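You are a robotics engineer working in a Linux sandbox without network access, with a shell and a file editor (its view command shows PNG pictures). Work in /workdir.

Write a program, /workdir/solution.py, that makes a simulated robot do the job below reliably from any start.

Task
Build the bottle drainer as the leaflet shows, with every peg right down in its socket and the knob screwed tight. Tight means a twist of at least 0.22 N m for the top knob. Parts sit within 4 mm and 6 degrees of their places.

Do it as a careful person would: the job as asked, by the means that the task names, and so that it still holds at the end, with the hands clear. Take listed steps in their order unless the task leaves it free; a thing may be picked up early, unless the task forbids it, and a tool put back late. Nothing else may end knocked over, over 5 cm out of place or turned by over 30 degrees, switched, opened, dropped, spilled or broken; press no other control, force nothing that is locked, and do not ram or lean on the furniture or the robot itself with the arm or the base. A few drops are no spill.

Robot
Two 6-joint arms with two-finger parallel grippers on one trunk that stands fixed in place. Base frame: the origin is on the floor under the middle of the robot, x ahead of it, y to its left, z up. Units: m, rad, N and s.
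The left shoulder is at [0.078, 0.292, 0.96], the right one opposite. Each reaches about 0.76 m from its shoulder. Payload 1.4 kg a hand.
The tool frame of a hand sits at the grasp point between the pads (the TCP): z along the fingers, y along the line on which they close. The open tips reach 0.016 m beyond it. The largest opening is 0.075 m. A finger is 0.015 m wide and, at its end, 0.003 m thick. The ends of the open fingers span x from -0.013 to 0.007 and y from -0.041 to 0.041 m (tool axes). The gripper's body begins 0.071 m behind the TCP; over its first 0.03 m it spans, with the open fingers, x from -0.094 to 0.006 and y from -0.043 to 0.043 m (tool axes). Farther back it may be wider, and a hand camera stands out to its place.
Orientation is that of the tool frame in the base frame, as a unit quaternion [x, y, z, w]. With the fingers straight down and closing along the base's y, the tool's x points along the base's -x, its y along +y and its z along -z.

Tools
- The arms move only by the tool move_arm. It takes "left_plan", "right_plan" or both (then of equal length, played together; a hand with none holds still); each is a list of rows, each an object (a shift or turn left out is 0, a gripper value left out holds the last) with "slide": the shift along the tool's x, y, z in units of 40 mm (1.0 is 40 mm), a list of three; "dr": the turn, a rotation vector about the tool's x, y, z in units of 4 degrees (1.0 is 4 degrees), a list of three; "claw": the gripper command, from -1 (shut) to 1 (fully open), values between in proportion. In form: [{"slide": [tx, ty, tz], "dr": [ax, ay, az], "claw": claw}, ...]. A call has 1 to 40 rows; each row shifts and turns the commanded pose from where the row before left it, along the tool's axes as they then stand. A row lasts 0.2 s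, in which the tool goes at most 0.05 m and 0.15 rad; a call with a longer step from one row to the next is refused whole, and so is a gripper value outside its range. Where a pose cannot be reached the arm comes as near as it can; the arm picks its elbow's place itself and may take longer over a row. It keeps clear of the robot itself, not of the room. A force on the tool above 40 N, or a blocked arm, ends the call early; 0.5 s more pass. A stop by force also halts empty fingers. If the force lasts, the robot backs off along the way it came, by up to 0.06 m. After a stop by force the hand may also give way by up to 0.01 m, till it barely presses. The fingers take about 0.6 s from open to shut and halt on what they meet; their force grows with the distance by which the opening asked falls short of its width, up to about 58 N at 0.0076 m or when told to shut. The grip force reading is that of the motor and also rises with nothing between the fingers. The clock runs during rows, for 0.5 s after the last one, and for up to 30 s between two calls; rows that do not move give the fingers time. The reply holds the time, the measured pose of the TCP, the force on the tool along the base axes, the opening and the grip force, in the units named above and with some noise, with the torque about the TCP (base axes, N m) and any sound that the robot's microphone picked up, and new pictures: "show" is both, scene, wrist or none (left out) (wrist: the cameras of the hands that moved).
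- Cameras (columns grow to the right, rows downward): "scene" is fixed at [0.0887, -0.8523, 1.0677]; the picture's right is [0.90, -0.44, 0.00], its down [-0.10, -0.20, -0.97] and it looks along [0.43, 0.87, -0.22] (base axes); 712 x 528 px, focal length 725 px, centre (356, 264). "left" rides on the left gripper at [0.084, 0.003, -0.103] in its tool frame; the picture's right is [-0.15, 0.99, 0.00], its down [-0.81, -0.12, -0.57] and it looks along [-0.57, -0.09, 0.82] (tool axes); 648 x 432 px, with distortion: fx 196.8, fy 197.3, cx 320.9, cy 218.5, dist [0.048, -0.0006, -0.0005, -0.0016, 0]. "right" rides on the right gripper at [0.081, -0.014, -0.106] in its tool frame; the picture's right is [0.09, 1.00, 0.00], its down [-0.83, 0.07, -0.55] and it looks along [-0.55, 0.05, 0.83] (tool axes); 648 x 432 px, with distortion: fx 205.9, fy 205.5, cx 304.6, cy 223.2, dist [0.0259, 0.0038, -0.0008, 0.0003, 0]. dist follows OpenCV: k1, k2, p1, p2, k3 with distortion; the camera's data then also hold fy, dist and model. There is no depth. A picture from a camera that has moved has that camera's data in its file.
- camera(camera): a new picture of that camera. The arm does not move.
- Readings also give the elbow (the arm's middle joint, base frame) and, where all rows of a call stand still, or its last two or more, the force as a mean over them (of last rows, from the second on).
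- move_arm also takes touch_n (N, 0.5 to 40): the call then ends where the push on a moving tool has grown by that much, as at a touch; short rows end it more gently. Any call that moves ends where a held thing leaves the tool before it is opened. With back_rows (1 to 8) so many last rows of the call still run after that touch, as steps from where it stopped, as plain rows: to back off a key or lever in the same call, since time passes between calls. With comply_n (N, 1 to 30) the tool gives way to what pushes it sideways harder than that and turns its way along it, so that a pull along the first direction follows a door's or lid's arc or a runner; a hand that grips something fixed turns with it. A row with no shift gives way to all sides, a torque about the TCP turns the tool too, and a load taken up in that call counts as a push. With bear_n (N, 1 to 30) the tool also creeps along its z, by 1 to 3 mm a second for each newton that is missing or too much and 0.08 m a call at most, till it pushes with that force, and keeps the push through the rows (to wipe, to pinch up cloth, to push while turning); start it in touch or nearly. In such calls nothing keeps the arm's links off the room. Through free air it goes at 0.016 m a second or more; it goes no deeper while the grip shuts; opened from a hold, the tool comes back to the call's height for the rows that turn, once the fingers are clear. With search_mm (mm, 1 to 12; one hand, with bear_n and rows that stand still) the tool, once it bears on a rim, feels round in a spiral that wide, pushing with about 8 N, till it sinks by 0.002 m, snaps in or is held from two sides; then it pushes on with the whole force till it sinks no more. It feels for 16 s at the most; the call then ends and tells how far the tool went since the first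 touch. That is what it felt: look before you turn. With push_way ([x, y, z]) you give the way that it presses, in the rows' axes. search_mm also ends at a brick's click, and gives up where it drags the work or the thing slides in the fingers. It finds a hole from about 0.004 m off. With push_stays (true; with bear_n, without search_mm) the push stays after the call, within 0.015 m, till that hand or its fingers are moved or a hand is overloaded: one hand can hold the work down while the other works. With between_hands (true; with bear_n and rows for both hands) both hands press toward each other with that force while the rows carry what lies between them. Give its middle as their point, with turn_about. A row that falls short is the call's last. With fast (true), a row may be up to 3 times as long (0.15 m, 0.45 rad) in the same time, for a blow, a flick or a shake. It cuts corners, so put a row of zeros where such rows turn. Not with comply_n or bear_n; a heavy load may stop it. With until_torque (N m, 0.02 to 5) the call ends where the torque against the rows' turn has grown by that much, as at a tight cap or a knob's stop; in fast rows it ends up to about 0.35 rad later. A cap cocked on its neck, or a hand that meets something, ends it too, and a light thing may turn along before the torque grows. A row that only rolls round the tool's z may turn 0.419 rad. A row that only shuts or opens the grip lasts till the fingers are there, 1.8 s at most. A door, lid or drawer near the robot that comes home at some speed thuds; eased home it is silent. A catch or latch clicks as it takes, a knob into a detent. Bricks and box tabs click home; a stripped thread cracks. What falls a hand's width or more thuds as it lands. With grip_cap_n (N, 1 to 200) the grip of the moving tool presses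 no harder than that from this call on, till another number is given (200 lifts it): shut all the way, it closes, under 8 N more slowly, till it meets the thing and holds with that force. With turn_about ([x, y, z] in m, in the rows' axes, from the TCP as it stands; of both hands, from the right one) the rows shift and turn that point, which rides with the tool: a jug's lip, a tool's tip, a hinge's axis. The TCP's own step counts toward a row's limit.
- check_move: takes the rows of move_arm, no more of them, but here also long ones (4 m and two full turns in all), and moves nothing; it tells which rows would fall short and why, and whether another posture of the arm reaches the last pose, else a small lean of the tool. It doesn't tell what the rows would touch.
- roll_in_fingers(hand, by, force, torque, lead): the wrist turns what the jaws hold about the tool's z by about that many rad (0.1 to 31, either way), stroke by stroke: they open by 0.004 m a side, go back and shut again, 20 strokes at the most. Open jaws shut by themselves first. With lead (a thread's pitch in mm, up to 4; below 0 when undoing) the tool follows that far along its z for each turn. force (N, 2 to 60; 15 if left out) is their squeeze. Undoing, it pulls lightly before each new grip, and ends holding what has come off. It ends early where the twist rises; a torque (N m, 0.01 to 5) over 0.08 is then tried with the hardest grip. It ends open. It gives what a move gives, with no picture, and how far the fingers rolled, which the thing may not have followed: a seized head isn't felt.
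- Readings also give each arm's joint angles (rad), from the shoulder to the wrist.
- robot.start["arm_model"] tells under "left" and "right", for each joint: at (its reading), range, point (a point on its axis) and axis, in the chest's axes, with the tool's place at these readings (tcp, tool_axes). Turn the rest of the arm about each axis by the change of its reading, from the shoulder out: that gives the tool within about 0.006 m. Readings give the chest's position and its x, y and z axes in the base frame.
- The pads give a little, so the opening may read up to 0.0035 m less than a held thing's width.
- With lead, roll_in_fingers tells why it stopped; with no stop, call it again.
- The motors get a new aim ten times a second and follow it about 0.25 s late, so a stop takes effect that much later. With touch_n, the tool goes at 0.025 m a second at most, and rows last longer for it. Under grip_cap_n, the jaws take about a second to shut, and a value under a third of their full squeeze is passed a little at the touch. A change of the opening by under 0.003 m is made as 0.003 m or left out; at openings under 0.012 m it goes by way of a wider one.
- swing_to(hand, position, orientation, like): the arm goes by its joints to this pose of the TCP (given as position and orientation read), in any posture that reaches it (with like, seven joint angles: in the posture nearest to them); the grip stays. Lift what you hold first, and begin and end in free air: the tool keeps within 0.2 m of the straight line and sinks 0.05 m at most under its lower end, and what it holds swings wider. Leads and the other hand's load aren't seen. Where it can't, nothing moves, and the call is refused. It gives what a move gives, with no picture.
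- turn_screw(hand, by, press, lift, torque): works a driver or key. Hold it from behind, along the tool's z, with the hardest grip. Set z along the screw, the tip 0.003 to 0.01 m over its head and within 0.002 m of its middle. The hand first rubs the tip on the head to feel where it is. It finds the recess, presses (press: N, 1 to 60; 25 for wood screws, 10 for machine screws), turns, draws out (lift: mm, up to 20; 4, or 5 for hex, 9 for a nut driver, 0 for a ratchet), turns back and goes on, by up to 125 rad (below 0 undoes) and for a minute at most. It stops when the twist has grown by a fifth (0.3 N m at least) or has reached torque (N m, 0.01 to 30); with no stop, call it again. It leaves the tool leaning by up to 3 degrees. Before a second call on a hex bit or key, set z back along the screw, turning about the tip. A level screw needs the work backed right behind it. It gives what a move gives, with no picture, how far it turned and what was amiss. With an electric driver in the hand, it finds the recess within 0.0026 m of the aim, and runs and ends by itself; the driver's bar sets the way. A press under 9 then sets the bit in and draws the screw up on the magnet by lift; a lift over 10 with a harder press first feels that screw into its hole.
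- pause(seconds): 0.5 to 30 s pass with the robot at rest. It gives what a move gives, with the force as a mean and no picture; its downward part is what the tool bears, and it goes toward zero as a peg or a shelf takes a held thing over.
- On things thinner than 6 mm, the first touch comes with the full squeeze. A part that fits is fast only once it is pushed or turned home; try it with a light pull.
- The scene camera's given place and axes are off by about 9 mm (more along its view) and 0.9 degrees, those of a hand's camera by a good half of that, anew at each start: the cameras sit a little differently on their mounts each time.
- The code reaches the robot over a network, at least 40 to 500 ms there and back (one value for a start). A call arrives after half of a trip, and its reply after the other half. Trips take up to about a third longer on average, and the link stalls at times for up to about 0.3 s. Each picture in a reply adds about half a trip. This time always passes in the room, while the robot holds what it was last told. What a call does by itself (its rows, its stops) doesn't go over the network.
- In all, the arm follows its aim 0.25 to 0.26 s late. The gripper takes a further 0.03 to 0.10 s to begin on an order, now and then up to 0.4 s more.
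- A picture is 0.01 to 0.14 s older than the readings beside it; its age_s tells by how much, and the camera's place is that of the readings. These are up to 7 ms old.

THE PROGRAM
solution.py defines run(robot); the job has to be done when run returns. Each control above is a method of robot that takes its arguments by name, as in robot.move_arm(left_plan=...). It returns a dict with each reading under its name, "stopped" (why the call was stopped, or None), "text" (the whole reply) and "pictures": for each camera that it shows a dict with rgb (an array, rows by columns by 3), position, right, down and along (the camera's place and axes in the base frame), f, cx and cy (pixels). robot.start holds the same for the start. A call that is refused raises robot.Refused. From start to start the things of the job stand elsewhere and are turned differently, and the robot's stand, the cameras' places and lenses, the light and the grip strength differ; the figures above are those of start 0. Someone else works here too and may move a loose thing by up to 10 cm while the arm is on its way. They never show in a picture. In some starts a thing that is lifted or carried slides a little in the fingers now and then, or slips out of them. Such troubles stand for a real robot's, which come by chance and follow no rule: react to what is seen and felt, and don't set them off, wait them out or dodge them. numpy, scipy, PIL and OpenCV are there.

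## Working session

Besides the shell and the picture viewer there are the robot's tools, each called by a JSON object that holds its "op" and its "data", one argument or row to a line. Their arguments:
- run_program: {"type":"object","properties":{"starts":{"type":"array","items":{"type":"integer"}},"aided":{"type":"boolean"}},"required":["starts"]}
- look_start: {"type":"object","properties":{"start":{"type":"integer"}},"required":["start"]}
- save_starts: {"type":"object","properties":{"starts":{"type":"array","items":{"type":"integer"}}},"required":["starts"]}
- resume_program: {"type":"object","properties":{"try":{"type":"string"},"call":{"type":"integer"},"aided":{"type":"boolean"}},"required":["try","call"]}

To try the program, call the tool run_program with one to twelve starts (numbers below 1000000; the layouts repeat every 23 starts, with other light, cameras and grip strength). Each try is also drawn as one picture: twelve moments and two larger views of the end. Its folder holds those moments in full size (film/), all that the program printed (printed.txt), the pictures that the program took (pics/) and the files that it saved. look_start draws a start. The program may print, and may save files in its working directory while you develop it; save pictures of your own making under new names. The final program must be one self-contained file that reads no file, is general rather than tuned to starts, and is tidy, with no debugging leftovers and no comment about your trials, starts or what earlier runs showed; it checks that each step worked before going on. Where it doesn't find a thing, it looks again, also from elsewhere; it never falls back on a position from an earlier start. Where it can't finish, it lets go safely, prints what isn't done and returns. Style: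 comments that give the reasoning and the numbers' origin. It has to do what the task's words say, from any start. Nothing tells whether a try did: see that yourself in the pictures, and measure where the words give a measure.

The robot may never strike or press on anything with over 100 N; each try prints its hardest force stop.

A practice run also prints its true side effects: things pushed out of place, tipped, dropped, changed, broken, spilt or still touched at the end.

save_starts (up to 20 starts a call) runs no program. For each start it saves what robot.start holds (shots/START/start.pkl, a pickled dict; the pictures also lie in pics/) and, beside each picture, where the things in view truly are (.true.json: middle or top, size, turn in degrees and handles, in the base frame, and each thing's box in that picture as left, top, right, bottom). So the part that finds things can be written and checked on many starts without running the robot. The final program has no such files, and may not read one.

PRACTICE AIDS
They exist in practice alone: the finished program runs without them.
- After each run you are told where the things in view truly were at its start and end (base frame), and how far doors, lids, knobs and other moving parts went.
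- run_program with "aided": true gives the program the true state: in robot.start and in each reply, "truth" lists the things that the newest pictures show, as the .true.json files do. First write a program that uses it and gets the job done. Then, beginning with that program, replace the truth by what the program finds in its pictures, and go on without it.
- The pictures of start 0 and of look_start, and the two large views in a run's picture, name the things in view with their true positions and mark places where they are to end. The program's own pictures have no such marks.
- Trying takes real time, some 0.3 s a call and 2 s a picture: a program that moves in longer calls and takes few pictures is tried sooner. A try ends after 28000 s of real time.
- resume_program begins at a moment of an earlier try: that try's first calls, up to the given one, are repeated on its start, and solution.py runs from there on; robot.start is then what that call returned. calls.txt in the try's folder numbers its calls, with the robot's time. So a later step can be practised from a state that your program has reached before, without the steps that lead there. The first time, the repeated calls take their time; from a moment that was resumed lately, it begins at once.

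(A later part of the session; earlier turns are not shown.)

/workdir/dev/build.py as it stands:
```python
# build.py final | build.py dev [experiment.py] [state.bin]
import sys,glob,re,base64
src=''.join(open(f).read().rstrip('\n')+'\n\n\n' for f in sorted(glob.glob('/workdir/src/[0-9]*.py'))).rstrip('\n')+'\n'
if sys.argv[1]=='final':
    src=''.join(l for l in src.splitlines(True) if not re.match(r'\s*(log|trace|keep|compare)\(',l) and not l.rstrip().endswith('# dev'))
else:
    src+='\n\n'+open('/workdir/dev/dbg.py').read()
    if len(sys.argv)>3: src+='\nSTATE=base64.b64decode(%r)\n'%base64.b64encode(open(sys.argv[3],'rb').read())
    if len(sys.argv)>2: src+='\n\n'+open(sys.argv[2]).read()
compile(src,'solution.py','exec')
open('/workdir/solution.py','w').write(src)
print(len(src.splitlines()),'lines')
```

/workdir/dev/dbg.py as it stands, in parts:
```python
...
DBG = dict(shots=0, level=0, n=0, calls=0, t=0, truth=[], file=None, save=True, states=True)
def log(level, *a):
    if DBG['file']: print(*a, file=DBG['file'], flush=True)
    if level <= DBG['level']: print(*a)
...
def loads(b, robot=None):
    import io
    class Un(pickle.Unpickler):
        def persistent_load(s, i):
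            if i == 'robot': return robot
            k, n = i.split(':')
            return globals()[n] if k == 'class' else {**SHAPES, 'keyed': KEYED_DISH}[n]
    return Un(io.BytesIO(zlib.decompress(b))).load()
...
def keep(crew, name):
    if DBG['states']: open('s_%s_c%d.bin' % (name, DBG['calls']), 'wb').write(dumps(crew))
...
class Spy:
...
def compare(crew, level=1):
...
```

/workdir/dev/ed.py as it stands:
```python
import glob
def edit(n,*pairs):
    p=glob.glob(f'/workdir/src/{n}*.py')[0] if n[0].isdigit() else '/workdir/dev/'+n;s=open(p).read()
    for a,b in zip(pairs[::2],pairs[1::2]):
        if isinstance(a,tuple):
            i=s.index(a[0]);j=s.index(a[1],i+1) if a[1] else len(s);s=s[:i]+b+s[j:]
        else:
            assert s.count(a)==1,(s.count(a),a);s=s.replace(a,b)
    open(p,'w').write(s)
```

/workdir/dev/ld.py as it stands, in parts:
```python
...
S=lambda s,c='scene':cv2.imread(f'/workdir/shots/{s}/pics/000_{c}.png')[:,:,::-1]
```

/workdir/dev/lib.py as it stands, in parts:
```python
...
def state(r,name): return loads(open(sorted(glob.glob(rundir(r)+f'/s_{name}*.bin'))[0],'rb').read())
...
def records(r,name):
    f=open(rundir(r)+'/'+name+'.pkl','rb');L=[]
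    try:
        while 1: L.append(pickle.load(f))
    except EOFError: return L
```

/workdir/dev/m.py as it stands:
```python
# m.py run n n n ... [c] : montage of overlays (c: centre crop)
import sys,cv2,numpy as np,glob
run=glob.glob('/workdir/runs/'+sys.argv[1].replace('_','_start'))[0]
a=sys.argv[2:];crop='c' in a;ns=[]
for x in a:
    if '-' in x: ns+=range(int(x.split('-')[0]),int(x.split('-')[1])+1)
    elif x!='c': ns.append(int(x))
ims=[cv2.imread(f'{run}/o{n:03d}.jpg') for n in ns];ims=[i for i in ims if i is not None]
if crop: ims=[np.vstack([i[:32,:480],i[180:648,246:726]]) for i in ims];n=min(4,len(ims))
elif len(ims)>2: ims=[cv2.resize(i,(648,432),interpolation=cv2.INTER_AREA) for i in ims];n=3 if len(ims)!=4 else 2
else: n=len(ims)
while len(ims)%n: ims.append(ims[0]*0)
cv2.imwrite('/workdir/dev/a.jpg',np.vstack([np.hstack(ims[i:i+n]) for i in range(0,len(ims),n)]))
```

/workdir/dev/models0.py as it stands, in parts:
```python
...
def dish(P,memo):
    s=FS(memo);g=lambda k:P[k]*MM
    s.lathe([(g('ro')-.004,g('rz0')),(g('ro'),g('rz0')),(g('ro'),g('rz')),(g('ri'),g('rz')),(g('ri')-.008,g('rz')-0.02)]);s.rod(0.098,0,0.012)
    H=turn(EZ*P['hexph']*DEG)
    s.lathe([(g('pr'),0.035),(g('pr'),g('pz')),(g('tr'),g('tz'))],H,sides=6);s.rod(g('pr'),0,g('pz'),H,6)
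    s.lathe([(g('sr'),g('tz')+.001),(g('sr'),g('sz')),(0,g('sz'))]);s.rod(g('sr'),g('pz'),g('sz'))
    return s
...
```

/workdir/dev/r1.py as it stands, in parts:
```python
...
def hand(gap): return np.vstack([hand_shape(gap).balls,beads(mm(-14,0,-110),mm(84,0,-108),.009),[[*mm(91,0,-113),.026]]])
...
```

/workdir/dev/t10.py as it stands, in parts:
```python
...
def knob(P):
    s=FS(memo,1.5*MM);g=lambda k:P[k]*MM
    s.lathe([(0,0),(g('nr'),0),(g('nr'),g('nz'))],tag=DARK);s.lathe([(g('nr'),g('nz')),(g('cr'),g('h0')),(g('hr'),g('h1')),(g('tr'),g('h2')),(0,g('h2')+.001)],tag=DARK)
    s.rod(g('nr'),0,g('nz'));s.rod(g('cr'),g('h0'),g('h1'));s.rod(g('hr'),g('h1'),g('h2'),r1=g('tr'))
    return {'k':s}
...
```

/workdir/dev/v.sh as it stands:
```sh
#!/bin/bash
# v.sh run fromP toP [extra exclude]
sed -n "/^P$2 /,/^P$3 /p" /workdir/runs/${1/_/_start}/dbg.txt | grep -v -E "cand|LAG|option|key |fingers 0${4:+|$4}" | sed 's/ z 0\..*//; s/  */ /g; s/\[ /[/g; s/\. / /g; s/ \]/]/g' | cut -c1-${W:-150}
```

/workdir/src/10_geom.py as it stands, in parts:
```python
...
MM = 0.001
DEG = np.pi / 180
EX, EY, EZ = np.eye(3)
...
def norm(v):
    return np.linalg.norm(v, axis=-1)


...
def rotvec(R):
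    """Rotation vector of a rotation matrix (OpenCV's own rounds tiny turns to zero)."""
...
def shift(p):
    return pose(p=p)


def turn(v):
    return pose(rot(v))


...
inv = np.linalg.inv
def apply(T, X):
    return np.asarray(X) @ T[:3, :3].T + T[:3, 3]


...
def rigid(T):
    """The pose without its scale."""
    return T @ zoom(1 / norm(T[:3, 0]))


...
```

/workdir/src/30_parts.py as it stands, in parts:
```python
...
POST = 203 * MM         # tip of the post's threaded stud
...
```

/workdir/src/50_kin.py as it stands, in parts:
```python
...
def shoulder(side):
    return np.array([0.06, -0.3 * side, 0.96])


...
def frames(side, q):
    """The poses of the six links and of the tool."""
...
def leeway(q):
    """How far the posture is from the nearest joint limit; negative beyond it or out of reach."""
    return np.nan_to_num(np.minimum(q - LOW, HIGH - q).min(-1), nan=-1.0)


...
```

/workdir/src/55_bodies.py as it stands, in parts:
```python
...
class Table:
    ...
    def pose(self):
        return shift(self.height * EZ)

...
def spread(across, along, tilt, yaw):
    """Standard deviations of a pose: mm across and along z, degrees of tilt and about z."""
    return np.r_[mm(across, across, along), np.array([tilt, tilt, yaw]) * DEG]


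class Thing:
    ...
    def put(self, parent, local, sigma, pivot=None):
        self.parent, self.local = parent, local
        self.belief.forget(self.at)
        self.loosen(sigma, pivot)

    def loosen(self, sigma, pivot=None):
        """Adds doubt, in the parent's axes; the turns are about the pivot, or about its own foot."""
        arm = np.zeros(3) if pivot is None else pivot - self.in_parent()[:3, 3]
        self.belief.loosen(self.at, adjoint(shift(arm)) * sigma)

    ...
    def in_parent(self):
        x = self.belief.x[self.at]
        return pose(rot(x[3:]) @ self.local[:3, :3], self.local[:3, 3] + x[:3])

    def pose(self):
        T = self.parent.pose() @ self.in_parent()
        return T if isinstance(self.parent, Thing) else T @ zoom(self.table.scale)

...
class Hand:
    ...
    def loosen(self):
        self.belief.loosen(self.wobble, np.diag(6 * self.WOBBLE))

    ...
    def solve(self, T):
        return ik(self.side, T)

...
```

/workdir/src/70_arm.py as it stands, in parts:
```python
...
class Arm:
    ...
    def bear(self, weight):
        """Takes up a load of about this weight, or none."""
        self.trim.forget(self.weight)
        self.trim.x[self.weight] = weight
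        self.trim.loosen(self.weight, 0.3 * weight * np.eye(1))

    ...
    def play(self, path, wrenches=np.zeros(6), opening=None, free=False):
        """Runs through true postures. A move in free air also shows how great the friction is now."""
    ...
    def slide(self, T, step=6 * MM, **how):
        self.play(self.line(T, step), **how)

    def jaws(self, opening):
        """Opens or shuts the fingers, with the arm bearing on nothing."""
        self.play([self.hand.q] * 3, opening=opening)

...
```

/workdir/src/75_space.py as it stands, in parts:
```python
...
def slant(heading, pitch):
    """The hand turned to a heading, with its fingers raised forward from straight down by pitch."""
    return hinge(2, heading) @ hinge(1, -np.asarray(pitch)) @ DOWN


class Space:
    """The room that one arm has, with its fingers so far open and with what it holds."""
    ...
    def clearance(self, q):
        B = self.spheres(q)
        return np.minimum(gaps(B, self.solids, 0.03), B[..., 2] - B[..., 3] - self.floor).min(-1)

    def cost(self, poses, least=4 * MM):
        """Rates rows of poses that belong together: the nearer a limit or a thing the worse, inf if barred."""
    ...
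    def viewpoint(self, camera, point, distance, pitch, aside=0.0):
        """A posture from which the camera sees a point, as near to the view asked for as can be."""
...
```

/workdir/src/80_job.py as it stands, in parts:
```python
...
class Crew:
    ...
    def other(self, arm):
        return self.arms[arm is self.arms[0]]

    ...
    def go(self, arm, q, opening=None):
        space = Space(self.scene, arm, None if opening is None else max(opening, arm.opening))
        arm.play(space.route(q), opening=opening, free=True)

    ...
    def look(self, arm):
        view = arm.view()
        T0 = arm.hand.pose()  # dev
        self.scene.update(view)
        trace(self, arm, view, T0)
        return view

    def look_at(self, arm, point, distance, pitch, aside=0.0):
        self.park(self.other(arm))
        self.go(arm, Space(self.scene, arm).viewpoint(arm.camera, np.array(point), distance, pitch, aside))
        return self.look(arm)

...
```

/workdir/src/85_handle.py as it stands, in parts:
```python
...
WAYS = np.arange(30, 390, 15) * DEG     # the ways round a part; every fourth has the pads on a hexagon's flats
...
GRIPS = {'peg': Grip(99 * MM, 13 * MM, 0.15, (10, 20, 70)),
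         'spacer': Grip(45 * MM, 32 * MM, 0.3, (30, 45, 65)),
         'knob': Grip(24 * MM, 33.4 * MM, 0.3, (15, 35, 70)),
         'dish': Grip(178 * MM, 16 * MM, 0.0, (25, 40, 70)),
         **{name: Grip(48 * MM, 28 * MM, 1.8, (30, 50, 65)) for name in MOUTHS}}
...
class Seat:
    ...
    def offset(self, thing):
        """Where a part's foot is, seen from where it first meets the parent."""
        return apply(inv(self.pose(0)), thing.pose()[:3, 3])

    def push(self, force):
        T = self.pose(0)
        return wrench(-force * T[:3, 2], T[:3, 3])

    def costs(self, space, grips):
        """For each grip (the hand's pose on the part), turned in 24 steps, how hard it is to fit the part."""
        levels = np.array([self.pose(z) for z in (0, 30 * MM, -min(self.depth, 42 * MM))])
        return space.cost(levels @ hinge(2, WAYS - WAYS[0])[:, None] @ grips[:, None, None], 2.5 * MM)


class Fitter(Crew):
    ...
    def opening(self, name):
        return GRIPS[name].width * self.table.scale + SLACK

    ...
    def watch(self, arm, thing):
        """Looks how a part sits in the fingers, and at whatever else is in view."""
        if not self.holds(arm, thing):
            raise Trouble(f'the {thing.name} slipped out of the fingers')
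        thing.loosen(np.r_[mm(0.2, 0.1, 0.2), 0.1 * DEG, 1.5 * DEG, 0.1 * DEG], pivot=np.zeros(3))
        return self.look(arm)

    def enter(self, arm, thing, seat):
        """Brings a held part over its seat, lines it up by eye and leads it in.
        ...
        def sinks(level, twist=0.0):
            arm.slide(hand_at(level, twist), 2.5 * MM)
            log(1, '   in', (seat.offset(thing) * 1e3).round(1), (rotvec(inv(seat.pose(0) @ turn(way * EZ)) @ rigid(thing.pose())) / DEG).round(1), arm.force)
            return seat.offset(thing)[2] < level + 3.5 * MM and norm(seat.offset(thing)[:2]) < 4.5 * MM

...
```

{"op": "run_program", "data": {
  "starts": [1,6,3],
  "aided": true
}}

```text
start 1: the program ran to its end; ended at 216 s after 84 calls; force stops 0; side effects: none; picture: runs/016_start1/film.png
truly, at the start (base frame, m): drip dish middle [0.518, -0.08, 0.823], turned -175.0 degrees; green hub middle [0.738, -0.171, 0.747], turned 77.0 degrees; red hub middle [0.708, 0.171, 0.747], turned 151.0 degrees; drainer peg middle [0.5, 0.217, 0.783], turned 154.0 degrees; drainer peg middle [0.551, 0.21, 0.783], turned -76.0 degrees; drainer peg middle [0.493, 0.172, 0.783], turned 173.0 degrees; drainer peg middle [0.544, 0.164, 0.783], turned 94.0 degrees; drainer peg middle [0.486, 0.126, 0.783], turned -8.0 degrees; drainer peg middle [0.537, 0.118, 0.783], turned 92.0 degrees; drainer peg middle [0.505, -0.33, 0.783], turned 147.0 degrees; drainer peg middle [0.554, -0.346, 0.783], turned -144.0 degrees; drainer peg middle [0.491, -0.374, 0.783], turned 162.0 degrees; drainer peg middle [0.54, -0.39, 0.783], turned -81.0 degrees; drainer peg middle [0.477, -0.419, 0.783], turned 17.0 degrees; drainer peg middle [0.526, -0.434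, 0.783], turned -61.0 degrees; wooden spacer middle [0.695, 0.285, 0.747], turned -108.0 degrees
truly, at the end (base frame, m): drip dish middle [0.518, -0.08, 0.823], turned -175.0 degrees; green hub middle [0.518, -0.081, 0.778], turned 65.0 degrees; red hub middle [0.518, -0.08, 0.891], turned -175.0 degrees; drainer peg middle [0.5, 0.217, 0.783], turned 154.0 degrees; drainer peg middle [0.551, 0.21, 0.783], turned -76.0 degrees; drainer peg middle [0.493, 0.172, 0.783], turned 173.0 degrees; drainer peg middle [0.544, 0.164, 0.783], turned 94.0 degrees; drainer peg middle [0.486, 0.126, 0.783], turned -8.0 degrees; drainer peg middle [0.537, 0.118, 0.783], turned 92.0 degrees; drainer peg middle [0.505, -0.33, 0.783], turned 147.0 degrees; drainer peg middle [0.554, -0.346, 0.783], turned -144.0 degrees; drainer peg middle [0.491, -0.374, 0.783], turned 162.0 degrees; drainer peg middle [0.54, -0.39, 0.783], turned -81.0 degrees; drainer peg middle [0.477, -0.419, 0.783], turned 17.0 degrees; drainer peg middle [0.526, -0.434, 0.783], turned -61.0 degrees; wooden spacer middle [0.518, -0.081, 0.835], turned -144.0 degrees
   vs truth dis [ 2.2 -1.8  0.1] -0.8; gre [ 2.4 -2.6 -0.7] -3.0; red [ 4.4 -0.8 -0.8] -1.8; spa [ 5.1 -0.3 -0.5]
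):
  File "solution.py", line 1863, in run
    c.take(arm,thing,grip);compare(c)
    ~~~~~~^^^^^^^^^^^^^^^^
  File "solution.py", line 1663, in take
    self.grasp(arm, thing, grip, way_out)
    ~~~~~~~~~~^^^^^^^^^^^^^^^^^^^^^^^^^^^
  File "solution.py", line 1638, in grasp
    self.go(arm, arm.hand.solve(hand_at(ABOVE)), self.opening(thing.name))
    ~~~~~~~^^^^^^^^^^^^^^^^^^^^^^^^^^^^^^^^^^^^^^^^^^^^^^^^^^^^^^^^^^^^^^^
  File "solution.py", line 1470, in go
    arm.play(space.route(q), opening=opening, free=True)
             ~~~~~~~~~~~^^^
  File "solution.py", line 1418, in route
    raise Trouble('there is no clear way for the arm')
<run_path>.Trouble: there is no clear way for the arm

real 235.08654975891113 33.417802234

start 6: the program ran to its end; ended at 203 s after 69 calls; force stops 0; side effects: none; picture: runs/016_start6/film.png
truly, at the start (base frame, m): drip dish middle [0.501, -0.002, 0.827], turned -105.0 degrees; green hub middle [0.644, 0.202, 0.753], turned 130.0 degrees; red hub middle [0.729, -0.055, 0.753], turned -105.0 degrees; drainer peg middle [0.485, 0.291, 0.788], turned -56.0 degrees; drainer peg middle [0.534, 0.282, 0.788], turned 149.0 degrees; drainer peg middle [0.477, 0.247, 0.788], turned -60.0 degrees; drainer peg middle [0.526, 0.238, 0.788], turned -161.0 degrees; drainer peg middle [0.469, 0.202, 0.788], turned 90.0 degrees; drainer peg middle [0.518, 0.193, 0.788], turned 33.0 degrees; drainer peg middle [0.393, -0.199, 0.788], turned -133.0 degrees; drainer peg middle [0.443, -0.202, 0.788], turned -86.0 degrees; drainer peg middle [0.391, -0.244, 0.788], turned -96.0 degrees; drainer peg middle [0.441, -0.247, 0.788], turned -107.0 degrees; drainer peg middle [0.389, -0.289, 0.788], turned -7.0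 degrees; drainer peg middle [0.439, -0.292, 0.788], turned 137.0 degrees; wooden spacer middle [0.398, 0.219, 0.753], turned 15.0 degrees
truly, at the end (base frame, m): drip dish middle [0.501, -0.002, 0.827], turned -105.0 degrees; green hub middle [0.501, -0.002, 0.783], turned 75.0 degrees; red hub middle [0.729, -0.055, 0.753], turned -105.0 degrees; drainer peg middle [0.485, 0.291, 0.788], turned -56.0 degrees; drainer peg middle [0.534, 0.282, 0.788], turned 149.0 degrees; drainer peg middle [0.477, 0.247, 0.788], turned -60.0 degrees; drainer peg middle [0.526, 0.238, 0.788], turned -161.0 degrees; drainer peg middle [0.469, 0.202, 0.788], turned 90.0 degrees; drainer peg middle [0.518, 0.193, 0.788], turned 33.0 degrees; drainer peg middle [0.393, -0.199, 0.788], turned -133.0 degrees; drainer peg middle [0.443, -0.202, 0.788], turned -86.0 degrees; drainer peg middle [0.391, -0.244, 0.788], turned -96.0 degrees; drainer peg middle [0.441, -0.247, 0.788], turned -107.0 degrees; drainer peg middle [0.389, -0.289, 0.788], turned -7.0 degrees; drainer peg middle [0.439, -0.292, 0.788], turned 137.0 degrees; wooden spacer middle [0.501, -0.002, 0.838], turned 8.0 degrees
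   vs truth dis [0.4 0.2 1.8] 1.2; gre [ 0.8 -0.8  1. ] -0.4; red [ 1.6 -0.1  1.2] -2.8; spa [0.3 1.5 1.4]
Traceback (most recent call last):
  File "solution.py", line 1863, in run
    c.take(arm,thing,grip);compare(c)
    ~~~~~~^^^^^^^^^^^^^^^^
  File "solution.py", line 1663, in take
    self.grasp(arm, thing, grip, way_out)
    ~~~~~~~~~~^^^^^^^^^^^^^^^^^^^^^^^^^^^
  File "solution.py", line 1642, in grasp
    arm.slide(hand_at(0), free=True)
    ~~~~~~~~~^^^^^^^^^^^^^^^^^^^^^^^
  File "solution.py", line 1321, in slide
    self.play(self.line(T, step), **how)
              ~~~~~~~~~^^^^^^^^^
  File "solution.py", line 1317, in line
    raise Trouble(f"the way is beyond the {self.name} arm's reach")
<run_path>.Trouble: the way is beyond the right arm's reach

real 192.79552555084229 29.844103346

start 3: the program ran to its end; ended at 236 s after 93 calls; force stops 0; side effects: bt knob is still touched; picture: runs/016_start3/film.png
truly, at the start (base frame, m): drip dish middle [0.462, -0.093, 0.822], turned -29.0 degrees; green hub middle [0.539, 0.405, 0.749], turned 17.0 degrees; red hub middle [0.695, -0.3, 0.749], turned 17.0 degrees; drainer peg middle [0.435, 0.206, 0.784], turned 72.0 degrees; drainer peg middle [0.481, 0.224, 0.784], turned 140.0 degrees; drainer peg middle [0.452, 0.164, 0.784], turned 176.0 degrees; drainer peg middle [0.498, 0.183, 0.784], turned 176.0 degrees; drainer peg middle [0.469, 0.123, 0.784], turned 138.0 degrees; drainer peg middle [0.514, 0.141, 0.784], turned -71.0 degrees; drainer peg middle [0.435, -0.316, 0.784], turned 149.0 degrees; drainer peg middle [0.469, -0.28, 0.784], turned 38.0 degrees; drainer peg middle [0.468, -0.347, 0.784], turned 172.0 degrees; drainer peg middle [0.502, -0.311, 0.784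], turned -96.0 degrees; drainer peg middle [0.5, -0.378, 0.784], turned 8.0 degrees; drainer peg middle [0.534, -0.342, 0.784], turned 86.0 degrees; wooden spacer middle [0.62, 0.268, 0.749], turned -124.0 degrees
truly, at the end (base frame, m): drip dish middle [0.462, -0.093, 0.822], turned -29.0 degrees; green hub middle [0.462, -0.094, 0.779], turned -29.0 degrees; red hub middle [0.462, -0.094, 0.888], turned 31.0 degrees; drainer peg middle [0.452, 0.164, 0.784], turned 176.0 degrees; drainer peg middle [0.498, 0.183, 0.784], turned 176.0 degrees; drainer peg middle [0.469, 0.123, 0.784], turned 138.0 degrees; drainer peg middle [0.514, 0.141, 0.784], turned -71.0 degrees; drainer peg middle [0.435, -0.316, 0.784], turned 149.0 degrees; drainer peg middle [0.469, -0.28, 0.784], turned 38.0 degrees; drainer peg middle [0.468, -0.347, 0.784], turned 172.0 degrees; drainer peg middle [0.502, -0.311, 0.784], turned -96.0 degrees; drainer peg middle [0.5, -0.378, 0.784], turned 8.0 degrees; drainer peg middle [0.534, -0.342, 0.784], turned 86.0 degrees; wooden spacer middle [0.462, -0.094, 0.833], turned -169.0 degrees; top knob middle [0.586, -0.473, 0.781], turned 105.0 degrees; peg block middle [0.485, -0.329, 0.736], turned -43.0 degrees
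   vs truth dis [-0.2  0.2  2.5] -0.3; gre [-0.  -0.2  2.2] 0.1; red [-1.3  0.4  2.3] -0.8; spa [-0.1 -0.   2.4]
real 245.5756437778473 35.141271128
```

```bash
cd /workdir && grep -E "option|found knob" runs/016_start1/dbg.txt; dev/v.sh 016_1 22 25 truth; echo; grep -E "option" runs/016_start6/dbg.txt | tail -1;  grep -E "^P" runs/016_start6/dbg.txt | tail -2; cd dev; cat > t1.py <<'E'
from lib import *
c=state('016_1','p2');S=c.scene;print('knob',S.knob.pose()[:3,3],[norm((S.knob.pose()[:3,3]-shoulder(k))[:2]) for k in (1,-1)])
for r,name,th in (('016_6','p1','red'),):
    c=state(r,name);S=c.scene;t=getattr(S,th);arm=c.arms[1]
    print(r,'scale',S.table.scale,'z',S.table.height,'hub',t.pose()[:3,3],'r',norm((t.pose()[:3,3]-shoulder(1))[:2]),'yaw',np.arctan2(*t.pose()[1::-1,0])/DEG,'bearing',np.arctan2(*(t.pose()[:3,3]-shoulder(1))[1::-1])/DEG)
    grips,against=c.grips(t.name)
    for i in (12,13,15):
        for j in (22,23,0):
            q=arm.hand.solve(np.array([shift(z*EZ)@rigid(t.pose())@grips[i,j] for z in (0,.045)]))
            sp=Space(S,arm,c.opening(t.name),[t],alone=True)
            print(i,j,(q[0]),arm.hand.leeway(q),sp.clearance(np.nan_to_num(q))*1e3)
    V=records(r,'views');print(V[-1]['state'][1][0])
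E
python t1.py
```

```text
   found knob [ 0.598 -0.416] 0.75
   option left inf pitch 30 kind 0 way 0 take inf [ 0.    -0.001]
   option right 3.33 pitch 60 kind 13 way 23 take 3.17 [ 0.    -0.001]
   option left 0.61 pitch 50 kind 8 way 22 take 0.09 [ 0.    -0.001]
   option right inf pitch 30 kind 0 way 0 take inf [ 0.    -0.001]
   option left 3.41 pitch 55 kind 11 way 17 take 3.0 [ 0.    -0.001]
   option right inf pitch 30 kind 0 way 0 take inf [ 0.    -0.001]
   option left inf pitch 15 kind 0 way 0 take inf [ 0. -0.]
   option right inf pitch 15 kind 0 way 0 take inf [ 0. -0.]
P22 c30 t90 right check<grasp<take [2.1 -5.2 -0.3] gre 0.68/396 red 0.60/257 spa 0.71/27
 second try True
P23 c32 t93 right check<grasp<take [0.1 -3.3 -0.5] dis 0.56/7 gre 0.63/276 red 0.63/212 spa 0.58/16
 at grasp [0.7 -3.1 -1.2]
 shut 0.0286 0.029
P24 c35 t98 right watch<take [-0.3 -0.2 -0.5] dis 0.58/6 gre 0.67/267 red 0.61/241 spa 0.53/23
 in hand [43 0 34.3] [-0.864 0.001 -0.504] x [-0.5 0 0.2 237 -8 135.6] gap 0.0286
P25 c37 t105 right watch<enter [-0.5 -0.6 -0] dis 0.68/86 gre 0.68/267 red 0.53/184 spa 0.80/42 rac 0.86/262

   option right 6.55 pitch 60 kind 13 way 0 take 6.34 [-0.001  0.001]
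P34 c64 t178 left release [ 0.  -0.2 -0. ] dis 0.76/589 gre 0.71/350 red 0.30/14 spa 0.90/73 kno 0.64/37 rac 0.88/20 rac 0.77/199 z 0.7269 s 1.003
P35 c69 t202 right check<grasp<take [ 1.5 -0.7  0.5] dis 0.56/38 red 0.67/357 rac 0.75/122 z 0.7266 s 1.003
knob [ 0.601 -0.413  0.721] [np.float64(0.5526087435745025), np.float64(0.8950721891895033)]
016_6 scale 1.0031525746587675 z 0.7269495298089664 hub [ 0.729 -0.055  0.727] r 0.7123383827660994 yaw 12.686357296425989 bearing 20.122932325564886
12 22 [0.378 1.452 0.589 0.059 1.707 0.078] [0.187 0.193] [-10.383  17.298]
12 23 [ 0.324  1.453  0.588  0.06   1.433 -0.08 ] [0.187 0.193] [ 0.343 17.28 ]
12 0 [ 0.273    nan    nan    nan  1.167 -0.25 ] [-1. -1.] [30. 30.]
13 22 [ 0.38   1.373  0.735 -0.008  1.708  0.079] [0.327 0.325] [-16.122  21.806]
13 23 [ 0.322  1.373  0.734 -0.007  1.432 -0.082] [0.326 0.325] [ 3.181 21.788]
13 0 [ 0.267  1.497  0.467  0.184  1.162 -0.254] [0.067 0.056] [ 4.861 30.   ]
15 22 [ 0.383  1.329  0.902 -0.218  1.717  0.068] [0.489 0.506] [-8.145  8.832]
15 23 [ 0.319  1.329  0.901 -0.217  1.422 -0.07 ] [0.489 0.506] [-8.127  8.814]
15 0 [ 0.259  1.407  0.724 -0.075  1.134 -0.22 ] [0.317 0.336] [-8.111 30.   ]
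[ 0.266  1.377  0.545  0.205  1.155 -0.253]
```

View /workdir/runs/016_start1/film.png

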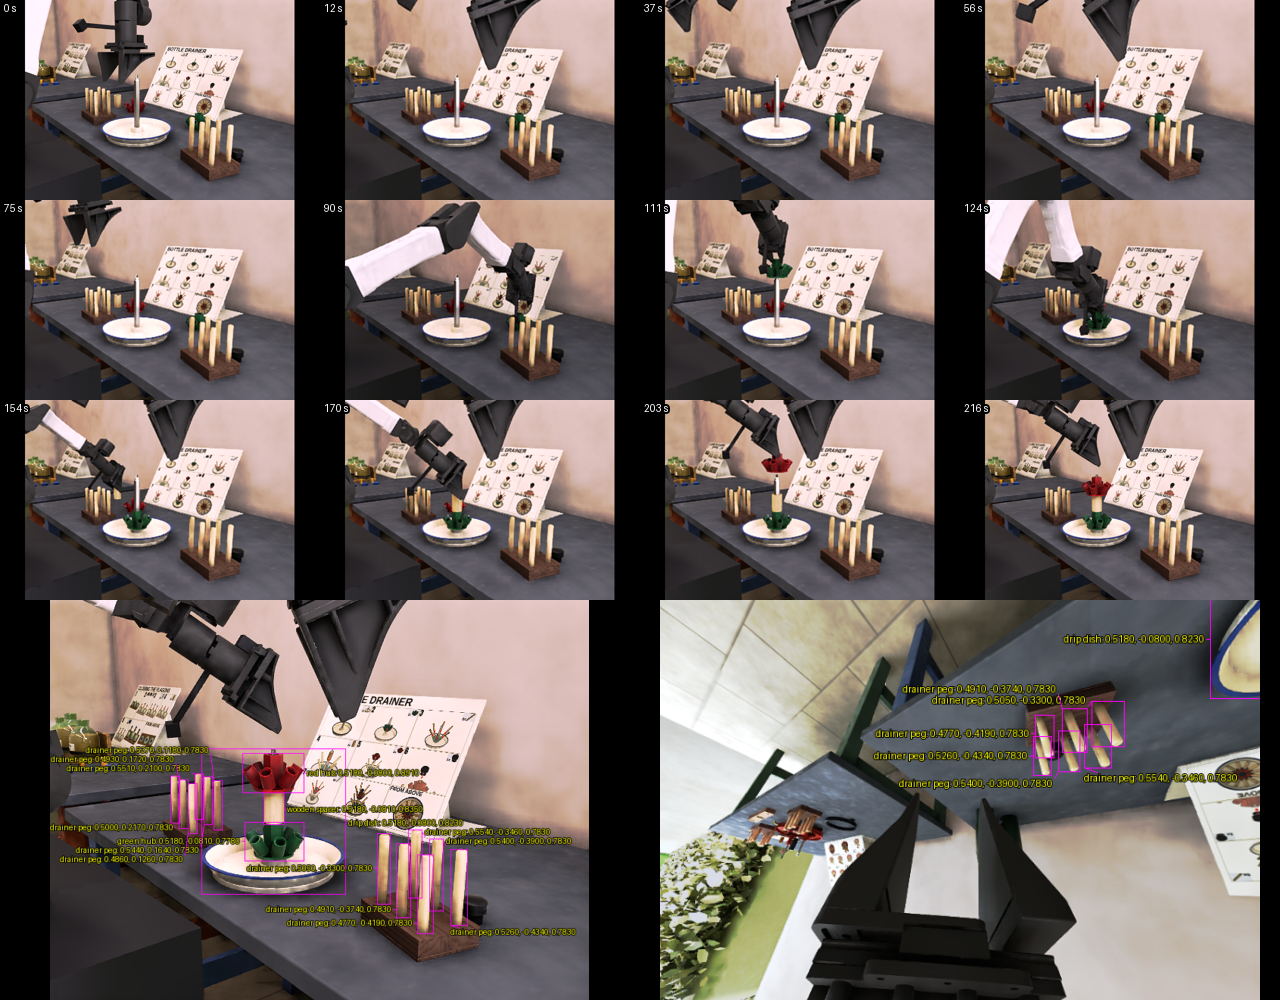

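```bash
cd /workdir && ls runs/016_start3/*.bin && python - <<'E'
import sys;sys.path.insert(0,'dev')
from ed import edit
edit('85',"    def enter(self, arm, thing, seat):","    def enter(self, arm, thing, seat, way=None):",
"        way = WAYS[cost.argmin() * seat.period] - WAYS[0]","        way = WAYS[cost.argmin() * seat.period] - WAYS[0] if way is None else way",
"            if sinks(-8 * MM) or thing.name == 'knob':","            if thing.name == 'knob' or sinks(-8 * MM):")
E
cat > dev/x6.py <<'E'
def felt(a):
    F=frames(a.side,a.hand.q);return ((a.aim-a.hand.motors)*1e3).round().astype(int)
def run(robot):
    c=loads(STATE,Spy(robot));S=c.scene;K=S.knob;seat=c.stack[K];arm=next(a for a in c.arms if K.parent is a.hand)
    try:
        sp=Space(S,arm,c.opening('knob'),[K]);cost=seat.costs(sp,inv(K.in_parent())[None])[0];log(0,'cost',cost.round(1))
        ok=cost<3.5;runs=[next(n for n in range(25) if not ok[(j-n)%24]) for j in range(24)];j=int(np.argmax(runs));n=min(runs[j]-1,8);log(0,j,n)
        at=c.enter(arm,K,seat,WAYS[j]-WAYS[0])
        def rep(tag): log(1,tag,(seat.offset(K)*1e3).round(1),(rotvec(inv(seat.pose(0)@turn((WAYS[j]-WAYS[0])*EZ))@rigid(K.pose()))/DEG).round(1),arm.force,arm.torque,felt(arm))
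        for z in (5,2,0,-2,-4,-6,-8):
            arm.slide(at(z*MM),MM);rep('down %d'%z)
        c.watch(arm,K);compare(c);keep(c,'down')
        for k in range(1,n+1):
            arm.slide(at(seat.offset(K)[2],-15*k*DEG),wrenches=seat.push(4));rep('turn %d'%k)
        c.watch(arm,K);compare(c);keep(c,'turned')
        z0=seat.offset(K)[2]
        for z in (0,2,4,6,8,10):
            arm.slide(at(z0+z*MM,-15*n*DEG),MM);rep('up %d'%z)
        c.watch(arm,K);compare(c)
        c.look_at(c.other(arm),apply(S.dish.pose(),.19*EZ),.12,70*DEG) if 0 else c.go(c.other(arm),Space(S,c.other(arm)).viewpoint(c.other(arm).camera,apply(S.dish.pose(),.19*EZ),.14,70*DEG))
        c.look(c.other(arm));compare(c)
    except Exception: log(0,traceback.format_exc()[-700:])
E
python dev/build.py dev dev/x6.py runs/016_start3/s_knob*.bin; tail -2 runs/016_start3/calls.txt
```

```text
runs/016_start3/s_key_c28.bin
runs/016_start3/s_knob_c93.bin
runs/016_start3/s_p0_c46.bin
runs/016_start3/s_p1_c65.bin
runs/016_start3/s_p2_c86.bin
1877 lines
92 235.8 s move_arm
93 236.1 s camera
```

{"op": "resume_program", "data": {
  "try": "016_start3",
  "call": 93,
  "aided": true
}}

```text
start 3: the program ran to its end; ended at 302 s after 30 calls; force stops 0; side effects: bt knob is still touched; picture: runs/017_start3/film.png
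truly, at the start (base frame, m): drip dish middle [0.462, -0.093, 0.822], turned -29.0 degrees; green hub middle [0.539, 0.405, 0.749], turned 17.0 degrees; red hub middle [0.695, -0.3, 0.749], turned 17.0 degrees; drainer peg middle [0.435, 0.206, 0.784], turned 72.0 degrees; drainer peg middle [0.481, 0.224, 0.784], turned 140.0 degrees; drainer peg middle [0.452, 0.164, 0.784], turned 176.0 degrees; drainer peg middle [0.498, 0.183, 0.784], turned 176.0 degrees; drainer peg middle [0.469, 0.123, 0.784], turned 138.0 degrees; drainer peg middle [0.514, 0.141, 0.784], turned -71.0 degrees; drainer peg middle [0.435, -0.316, 0.784], turned 149.0 degrees; drainer peg middle [0.469, -0.28, 0.784], turned 38.0 degrees; drainer peg middle [0.468, -0.347, 0.784], turned 172.0 degrees; drainer peg middle [0.502, -0.311, 0.784], turned -96.0 degrees; drainer peg middle [0.5, -0.378, 0.784], turned 8.0 degrees; drainer peg middle [0.534, -0.342, 0.784], turned 86.0 degrees; wooden spacer middle [0.62, 0.268, 0.749], turned -124.0 degrees
truly, at the end (base frame, m): drip dish middle [0.462, -0.093, 0.822], turned -29.0 degrees; green hub middle [0.461, -0.093, 0.779], turned -29.0 degrees; red hub middle [0.461, -0.094, 0.888], turned 31.0 degrees; drainer peg middle [0.435, 0.206, 0.784], turned 72.0 degrees; drainer peg middle [0.481, 0.224, 0.784], turned 140.0 degrees; drainer peg middle [0.452, 0.164, 0.784], turned 176.0 degrees; drainer peg middle [0.498, 0.183, 0.784], turned 176.0 degrees; drainer peg middle [0.469, 0.123, 0.784], turned 138.0 degrees; drainer peg middle [0.514, 0.141, 0.784], turned -71.0 degrees; drainer peg middle [0.435, -0.316, 0.784], turned 149.0 degrees; drainer peg middle [0.469, -0.28, 0.784], turned 38.0 degrees; drainer peg middle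 [0.468, -0.347, 0.784], turned 172.0 degrees; drainer peg middle [0.502, -0.311, 0.784], turned -96.0 degrees; drainer peg middle [0.5, -0.378, 0.784], turned 8.0 degrees; drainer peg middle [0.534, -0.342, 0.784], turned 86.0 degrees; wooden spacer middle [0.462, -0.094, 0.833], turned -169.0 degrees
cost [0.4 0.4 0.4 0.5 0.6 0.9 inf inf inf inf inf inf inf inf inf inf inf inf inf inf 1.5 0.8 0.6 0.5]
5 8
```

```bash
cd /workdir && W=170 dev/v.sh 017_3 1 99; python dev/m.py 017_3 3-6
```

```text
P1 c2 t241 right watch<enter [-0.1 -0 0.4] dis 0.69/730 gre 0.64/203 red 0.68/422 spa 0.82/18 kno 0.73/44 rac 0.66/116
 in hand [11 -0.1 26.5] [-0.572 -0 -0.82] x [0.2 -0.1 -0.7 -5 5.5 -7.1] gap 0.0343
 at 30 [-0.5 -0.8 32.1]
P2 c4 t244 right watch<enter [0.2 0.1 0] dis 0.70/800 gre 0.67/292 red 0.69/400 spa 0.80/21 kno 0.60/44 rac 0.71/67
 in hand [10.9 -0 26.3] [-0.565 -0.002 -0.825] x [0.1 -0 -0.9 -13.9 -3.1 -17] gap 0.0343
 at 10 [-0.9 0.6 9.6]
down 5 [-1.7 0.4 4.5] [0.1 -0.3 0] [3.3 1.5 0.3] [0 0.01 0.02] [5 -16 3 -11 11 9]
down 2 [-1 -1.3 1.2] [-0.1 0.5 -0.1] [-1.3 -2.3 1.1] [0.02 0.03 0.02] [3 15 3 -9 -3 7]
down 0 [-1.3 0.3 1.1] [0.4 0.5 -0.7] [-0.7 -0.7 -0.4] [-0.01 0.32 0.05] [-2 17 6 -15 -21 -9]
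down -2 [-1 -0.2 0.7] [0.2 0.3 -0.5] [2.4 -1.1 2.3] [0.04 -0.04 -0.1] [-5 16 20 -22 -16 -17]
down -4 [-1 -3 0.4] [0.1 -0.2 -0.7] [1 -0.1 3.5] [-0.13 0.26 0] [1 16 23 -26 -7 -12]
down -6 [-1 -1 0.6] [0 -0.3 -0.7] [2 -1.8 6.3] [0.06 -0.04 -0.08] [9 21 24 -27 6 -17]
down -8 [-1 -1 0.5] [-0 -0.3 -0.8] [1.7 -1.3 8.8] [0.04 0.39 0.04] [9 23 28 -31 9 -20]
P3 c12 t262 right watch [-0.3 -0.2 -0.5] dis 0.70/794 gre 0.68/314 red 0.68/380 spa 0.84/23 kno 0.50/44 rac 0.71/38
 in hand [10 0 26.6] [-0.53 -0.003 -0.848] x [-0.8 0 -0.5 -19.2 -44.5 -23.6] gap 0.0343
 vs truth dis [-0.8 -0 3] 0.4; gre [-0 -0.1 3.1] 0.2; red [-0.1 0.7 2.9] 0.3; spa [-1 0.3 3.4]
turn 1 [-0.8 -0.6 2.2] [0 -0.5 -15] [2.7 0.2 5.5] [0.07 0.13 0.07] [10 6 24 11 32 8]
turn 2 [-1 -0.6 2] [0.4 -0 -29.8] [2.5 -0.4 4.7] [0.15 -0.04 0.11] [8 -1 35 6 24 13]
turn 3 [-1.2 -0.3 2.5] [0.3 -0.1 -45.3] [3.7 0.5 5.4] [0.17 0.15 0.1] [6 4 30 16 15 2]
turn 4 [-1.2 0 2.2] [0.5 -0 -60.3] [1.9 -0.6 4.4] [0.08 0.14 0.04] [6 2 30 18 11 1]
turn 5 [-1.1 0.5 1.5] [0.7 0 -75.2] [-2.9 -3 3.1] [0.16 -0.09 0.1] [6 30 13 33 9 2]
turn 6 [-1.1 0.7 1.5] [0.5 -0.2 -89.7] [-2.4 -2.5 3.3] [0.1 -0.05 0.03] [7 38 3 39 7 10]
turn 7 [-1 1.1 1.3] [0.6 -0.2 -104.6] [-1.8 -0.6 4] [0.01 0 0.08] [7 40 0 36 4 12]
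turn 8 [-0.5 1.3 1] [0.6 -0.1 -120.5] [-3.1 -3.3 3.7] [0.2 -0.18 0.04] [4 32 11 17 -5 -2]
P4 c21 t278 right watch [0.3 -0.2 -0.1] dis 0.70/804 gre 0.66/318 red 0.68/384 spa 0.80/20 kno 0.44/43 rac 0.73/311
 in hand [9.6 -0 26.6] [-0.516 -0.002 -0.857] x [-1.2 -0 -0.6 -2.2 -61.3 -0.1] gap 0.0343
 vs truth dis [-0.8 0 3] 0.5; gre [-0.1 -0.1 3.1] 0.2; red [-0.2 0.7 2.8] 0.4; spa [-1 0.3 3.4]
up 0 [-1 0.6 1.7] [-0.4 -0.1 -120.4] [0.7 2.2 1.8] [0.08 -0.12 -0.05] [-8 -15 5 -13 -13 -17]
up 2 [-1.1 0.8 1.2] [-0.2 -0.1 -120.3] [-2.2 -1.5 -0.8] [0.03 -0.12 -0.03] [-7 16 -23 15 -10 -15]
up 4 [-1.3 1.1 1.3] [0.2 0.2 -120.6] [-3.8 -3.7 -4.1] [0.15 -0.19 -0.01] [-6 10 -18 9 -7 -20]
up 6 [-1.3 1.5 1.6] [0.6 0.3 -120.5] [-1.9 -2.6 -5.8] [0.07 -0.11 0.01] [-5 -19 -20 11 -2 -19]
up 8 [-1.4 1.3 2] [0.7 0.3 -120.4] [-0.2 -0.6 -6.7] [0.06 -0.07 0.01] [-3 -25 -26 18 15 -17]
up 10 [-1.1 2.4 2.4] [0.7 0.3 -120.3] [-0.8 -1.2 -8.2] [0.14 -0.17 0.06] [-2 -25 -33 25 16 -17]
P5 c28 t294 right watch [-0.1 -0.3 0.9] dis 0.70/792 gre 0.66/310 red 0.68/380 spa 0.81/18 kno 0.44/43 rac 0.88/13 rac 0.72/314
 in hand [9.5 -0 26.6] [-0.506 -0.002 -0.863] x [-1.3 -0 -0.5 -2.6 -73.4 -1] gap 0.0343
 vs truth dis [-1.1 0.1 3] 0.5; gre [-0.3 0 3.1] 0.2; red [-0.4 -0.2 2.9] 0.4; spa [-1.3 0.4 3.5]
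P6 c30 t302 left [0.2 -0.1 -0.1] dis 0.69/297 red 0.70/289 kno 0.56/34
 vs truth dis [-0.8 0.6 2.8] 0.4; gre [0 0.5 2.9] 0.1; red [-0.1 1.3 2.6] 0.3; spa [-1 0.9 3.3]
```

View /workdir/dev/a.jpg

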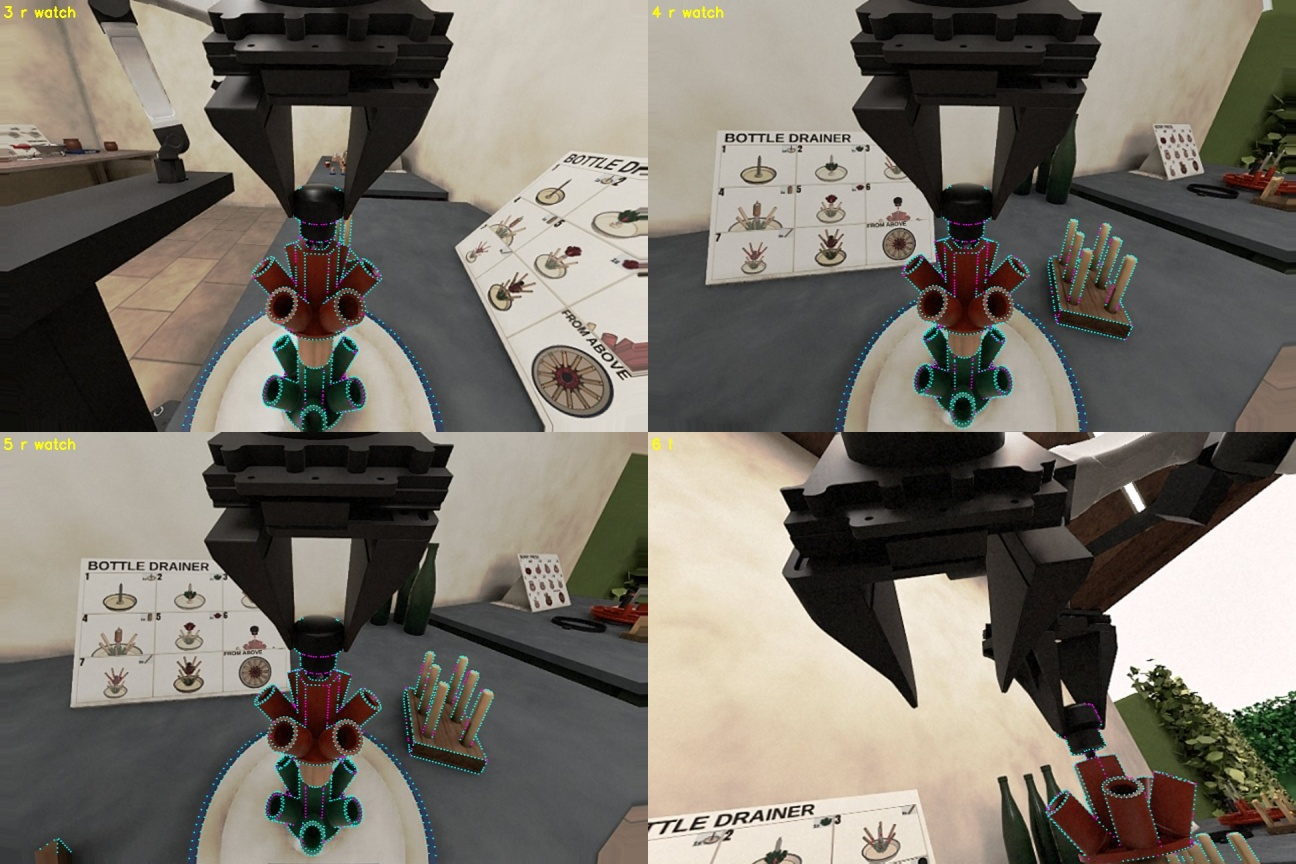

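```bash
cd /workdir && cat > dev/x6.py <<'E'
def felt(a):
    return ((a.aim-a.hand.motors)*1e3).round().astype(int)
def run(robot):
    c=loads(STATE,Spy(robot));S=c.scene;K=S.knob;seat=c.stack[K];arm=next(a for a in c.arms if K.parent is a.hand)
    try:
        K.put(S.dish,shift(POST*EZ),spread(.3,1,.3,0));arm.bear(0)
        grips,_=c.grips('knob');g=grips[4,5]
        h0=np.arctan2(*arm.hand.pose()[1::-1,2])+120*DEG
        at=lambda th:shift(K.pose()[:3,3]+GRIPS['knob'].height*S.table.scale*EZ)@slant(h0+th*DEG,35*DEG)
        for n in range(16):
            arm.jaws(c.opening('knob'))
            arm.play(arm.hand.solve(np.array([at(t) for t in np.arange(-115,1,5)])),free=True)
            K.loosen(spread(0,1,0,0));S.dish.loosen(spread(2,0,0,8));c.look(arm);compare(c)
            log(1,'knob z',(K.in_parent()[2,3]*1e3).round(1),((inv(at(0))@arm.hand.pose())[:3,3]*1e3).round(1),[(t['centre'],t['yaw']) for t in DBG['truth'] if 'dish' in t['name'] or 'knob' in t['name']])
            keep(c,'n%02d'%n)
            if abs(next(t['yaw'] for t in DBG['truth'] if 'dish' in t['name'])+29)>15: break
            arm.jaws(0);out=[]
            for k in range(6):
                arm.play(arm.hand.solve(np.array([at(-20*k-t) for t in (5,10,15,20)])),wrenches=seat.push(3));out.append(arm.torque[2])
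                log(1,'  turn',k,arm.hand.gap,(rotvec(arm.hand.pose()@inv(at(-20*k-20)))/DEG).round(1),arm.force,arm.torque,felt(arm))
            log(1,'tz',out)
    except Exception: log(0,traceback.format_exc()[-700:])
E
ls runs/017_start3/*.bin; python dev/build.py dev dev/x6.py runs/017_start3/s_turned*.bin; head -3 runs/017_start3/calls.txt;  tail -2 runs/017_start3/calls.txt
```

```text
runs/017_start3/s_down_c12.bin
runs/017_start3/s_turned_c21.bin
1877 lines
1 0.9 s swing_to
2 3.3 s move_arm
3 4.4 s swing_to
122 301.6 s move_arm
123 301.9 s camera
```

{"op": "resume_program", "data": {
  "try": "017_start3",
  "call": 114,
  "aided": true
}}

```text
start 3: the program ran to its end; ended at 612 s after 160 calls; force stops 0; side effects: bt knob is still touched; picture: runs/018_start3/film.png
truly, at the start (base frame, m): drip dish middle [0.462, -0.093, 0.822], turned -29.0 degrees; green hub middle [0.539, 0.405, 0.749], turned 17.0 degrees; red hub middle [0.695, -0.3, 0.749], turned 17.0 degrees; drainer peg middle [0.435, 0.206, 0.784], turned 72.0 degrees; drainer peg middle [0.481, 0.224, 0.784], turned 140.0 degrees; drainer peg middle [0.452, 0.164, 0.784], turned 176.0 degrees; drainer peg middle [0.498, 0.183, 0.784], turned 176.0 degrees; drainer peg middle [0.469, 0.123, 0.784], turned 138.0 degrees; drainer peg middle [0.514, 0.141, 0.784], turned -71.0 degrees; drainer peg middle [0.435, -0.316, 0.784], turned 149.0 degrees; drainer peg middle [0.469, -0.28, 0.784], turned 38.0 degrees; drainer peg middle [0.468, -0.347, 0.784], turned 172.0 degrees; drainer peg middle [0.502, -0.311, 0.784], turned -96.0 degrees; drainer peg middle [0.5, -0.378, 0.784], turned 8.0 degrees; drainer peg middle [0.534, -0.342, 0.784], turned 86.0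 degrees; wooden spacer middle [0.62, 0.268, 0.749], turned -124.0 degrees
truly, at the end (base frame, m): drip dish middle [0.462, -0.093, 0.822], turned -29.0 degrees; green hub middle [0.462, -0.093, 0.779], turned -29.0 degrees; red hub middle [0.462, -0.094, 0.888], turned 31.0 degrees; drainer peg middle [0.435, 0.206, 0.784], turned 72.0 degrees; drainer peg middle [0.481, 0.224, 0.784], turned 140.0 degrees; drainer peg middle [0.452, 0.164, 0.784], turned 176.0 degrees; drainer peg middle [0.498, 0.183, 0.784], turned 176.0 degrees; drainer peg middle [0.469, 0.123, 0.784], turned 138.0 degrees; drainer peg middle [0.514, 0.141, 0.784], turned -71.0 degrees; drainer peg middle [0.435, -0.316, 0.784], turned 149.0 degrees; drainer peg middle [0.469, -0.28, 0.784], turned 38.0 degrees; drainer peg middle [0.468, -0.347, 0.784], turned 172.0 degrees; drainer peg middle [0.502, -0.311, 0.784], turned -96.0 degrees; drainer peg middle [0.5, -0.378, 0.784], turned 8.0 degrees; drainer peg middle [0.534, -0.342, 0.784], turned 86.0 degrees; wooden spacer middle [0.462, -0.094, 0.833], turned -169.0 degrees
```

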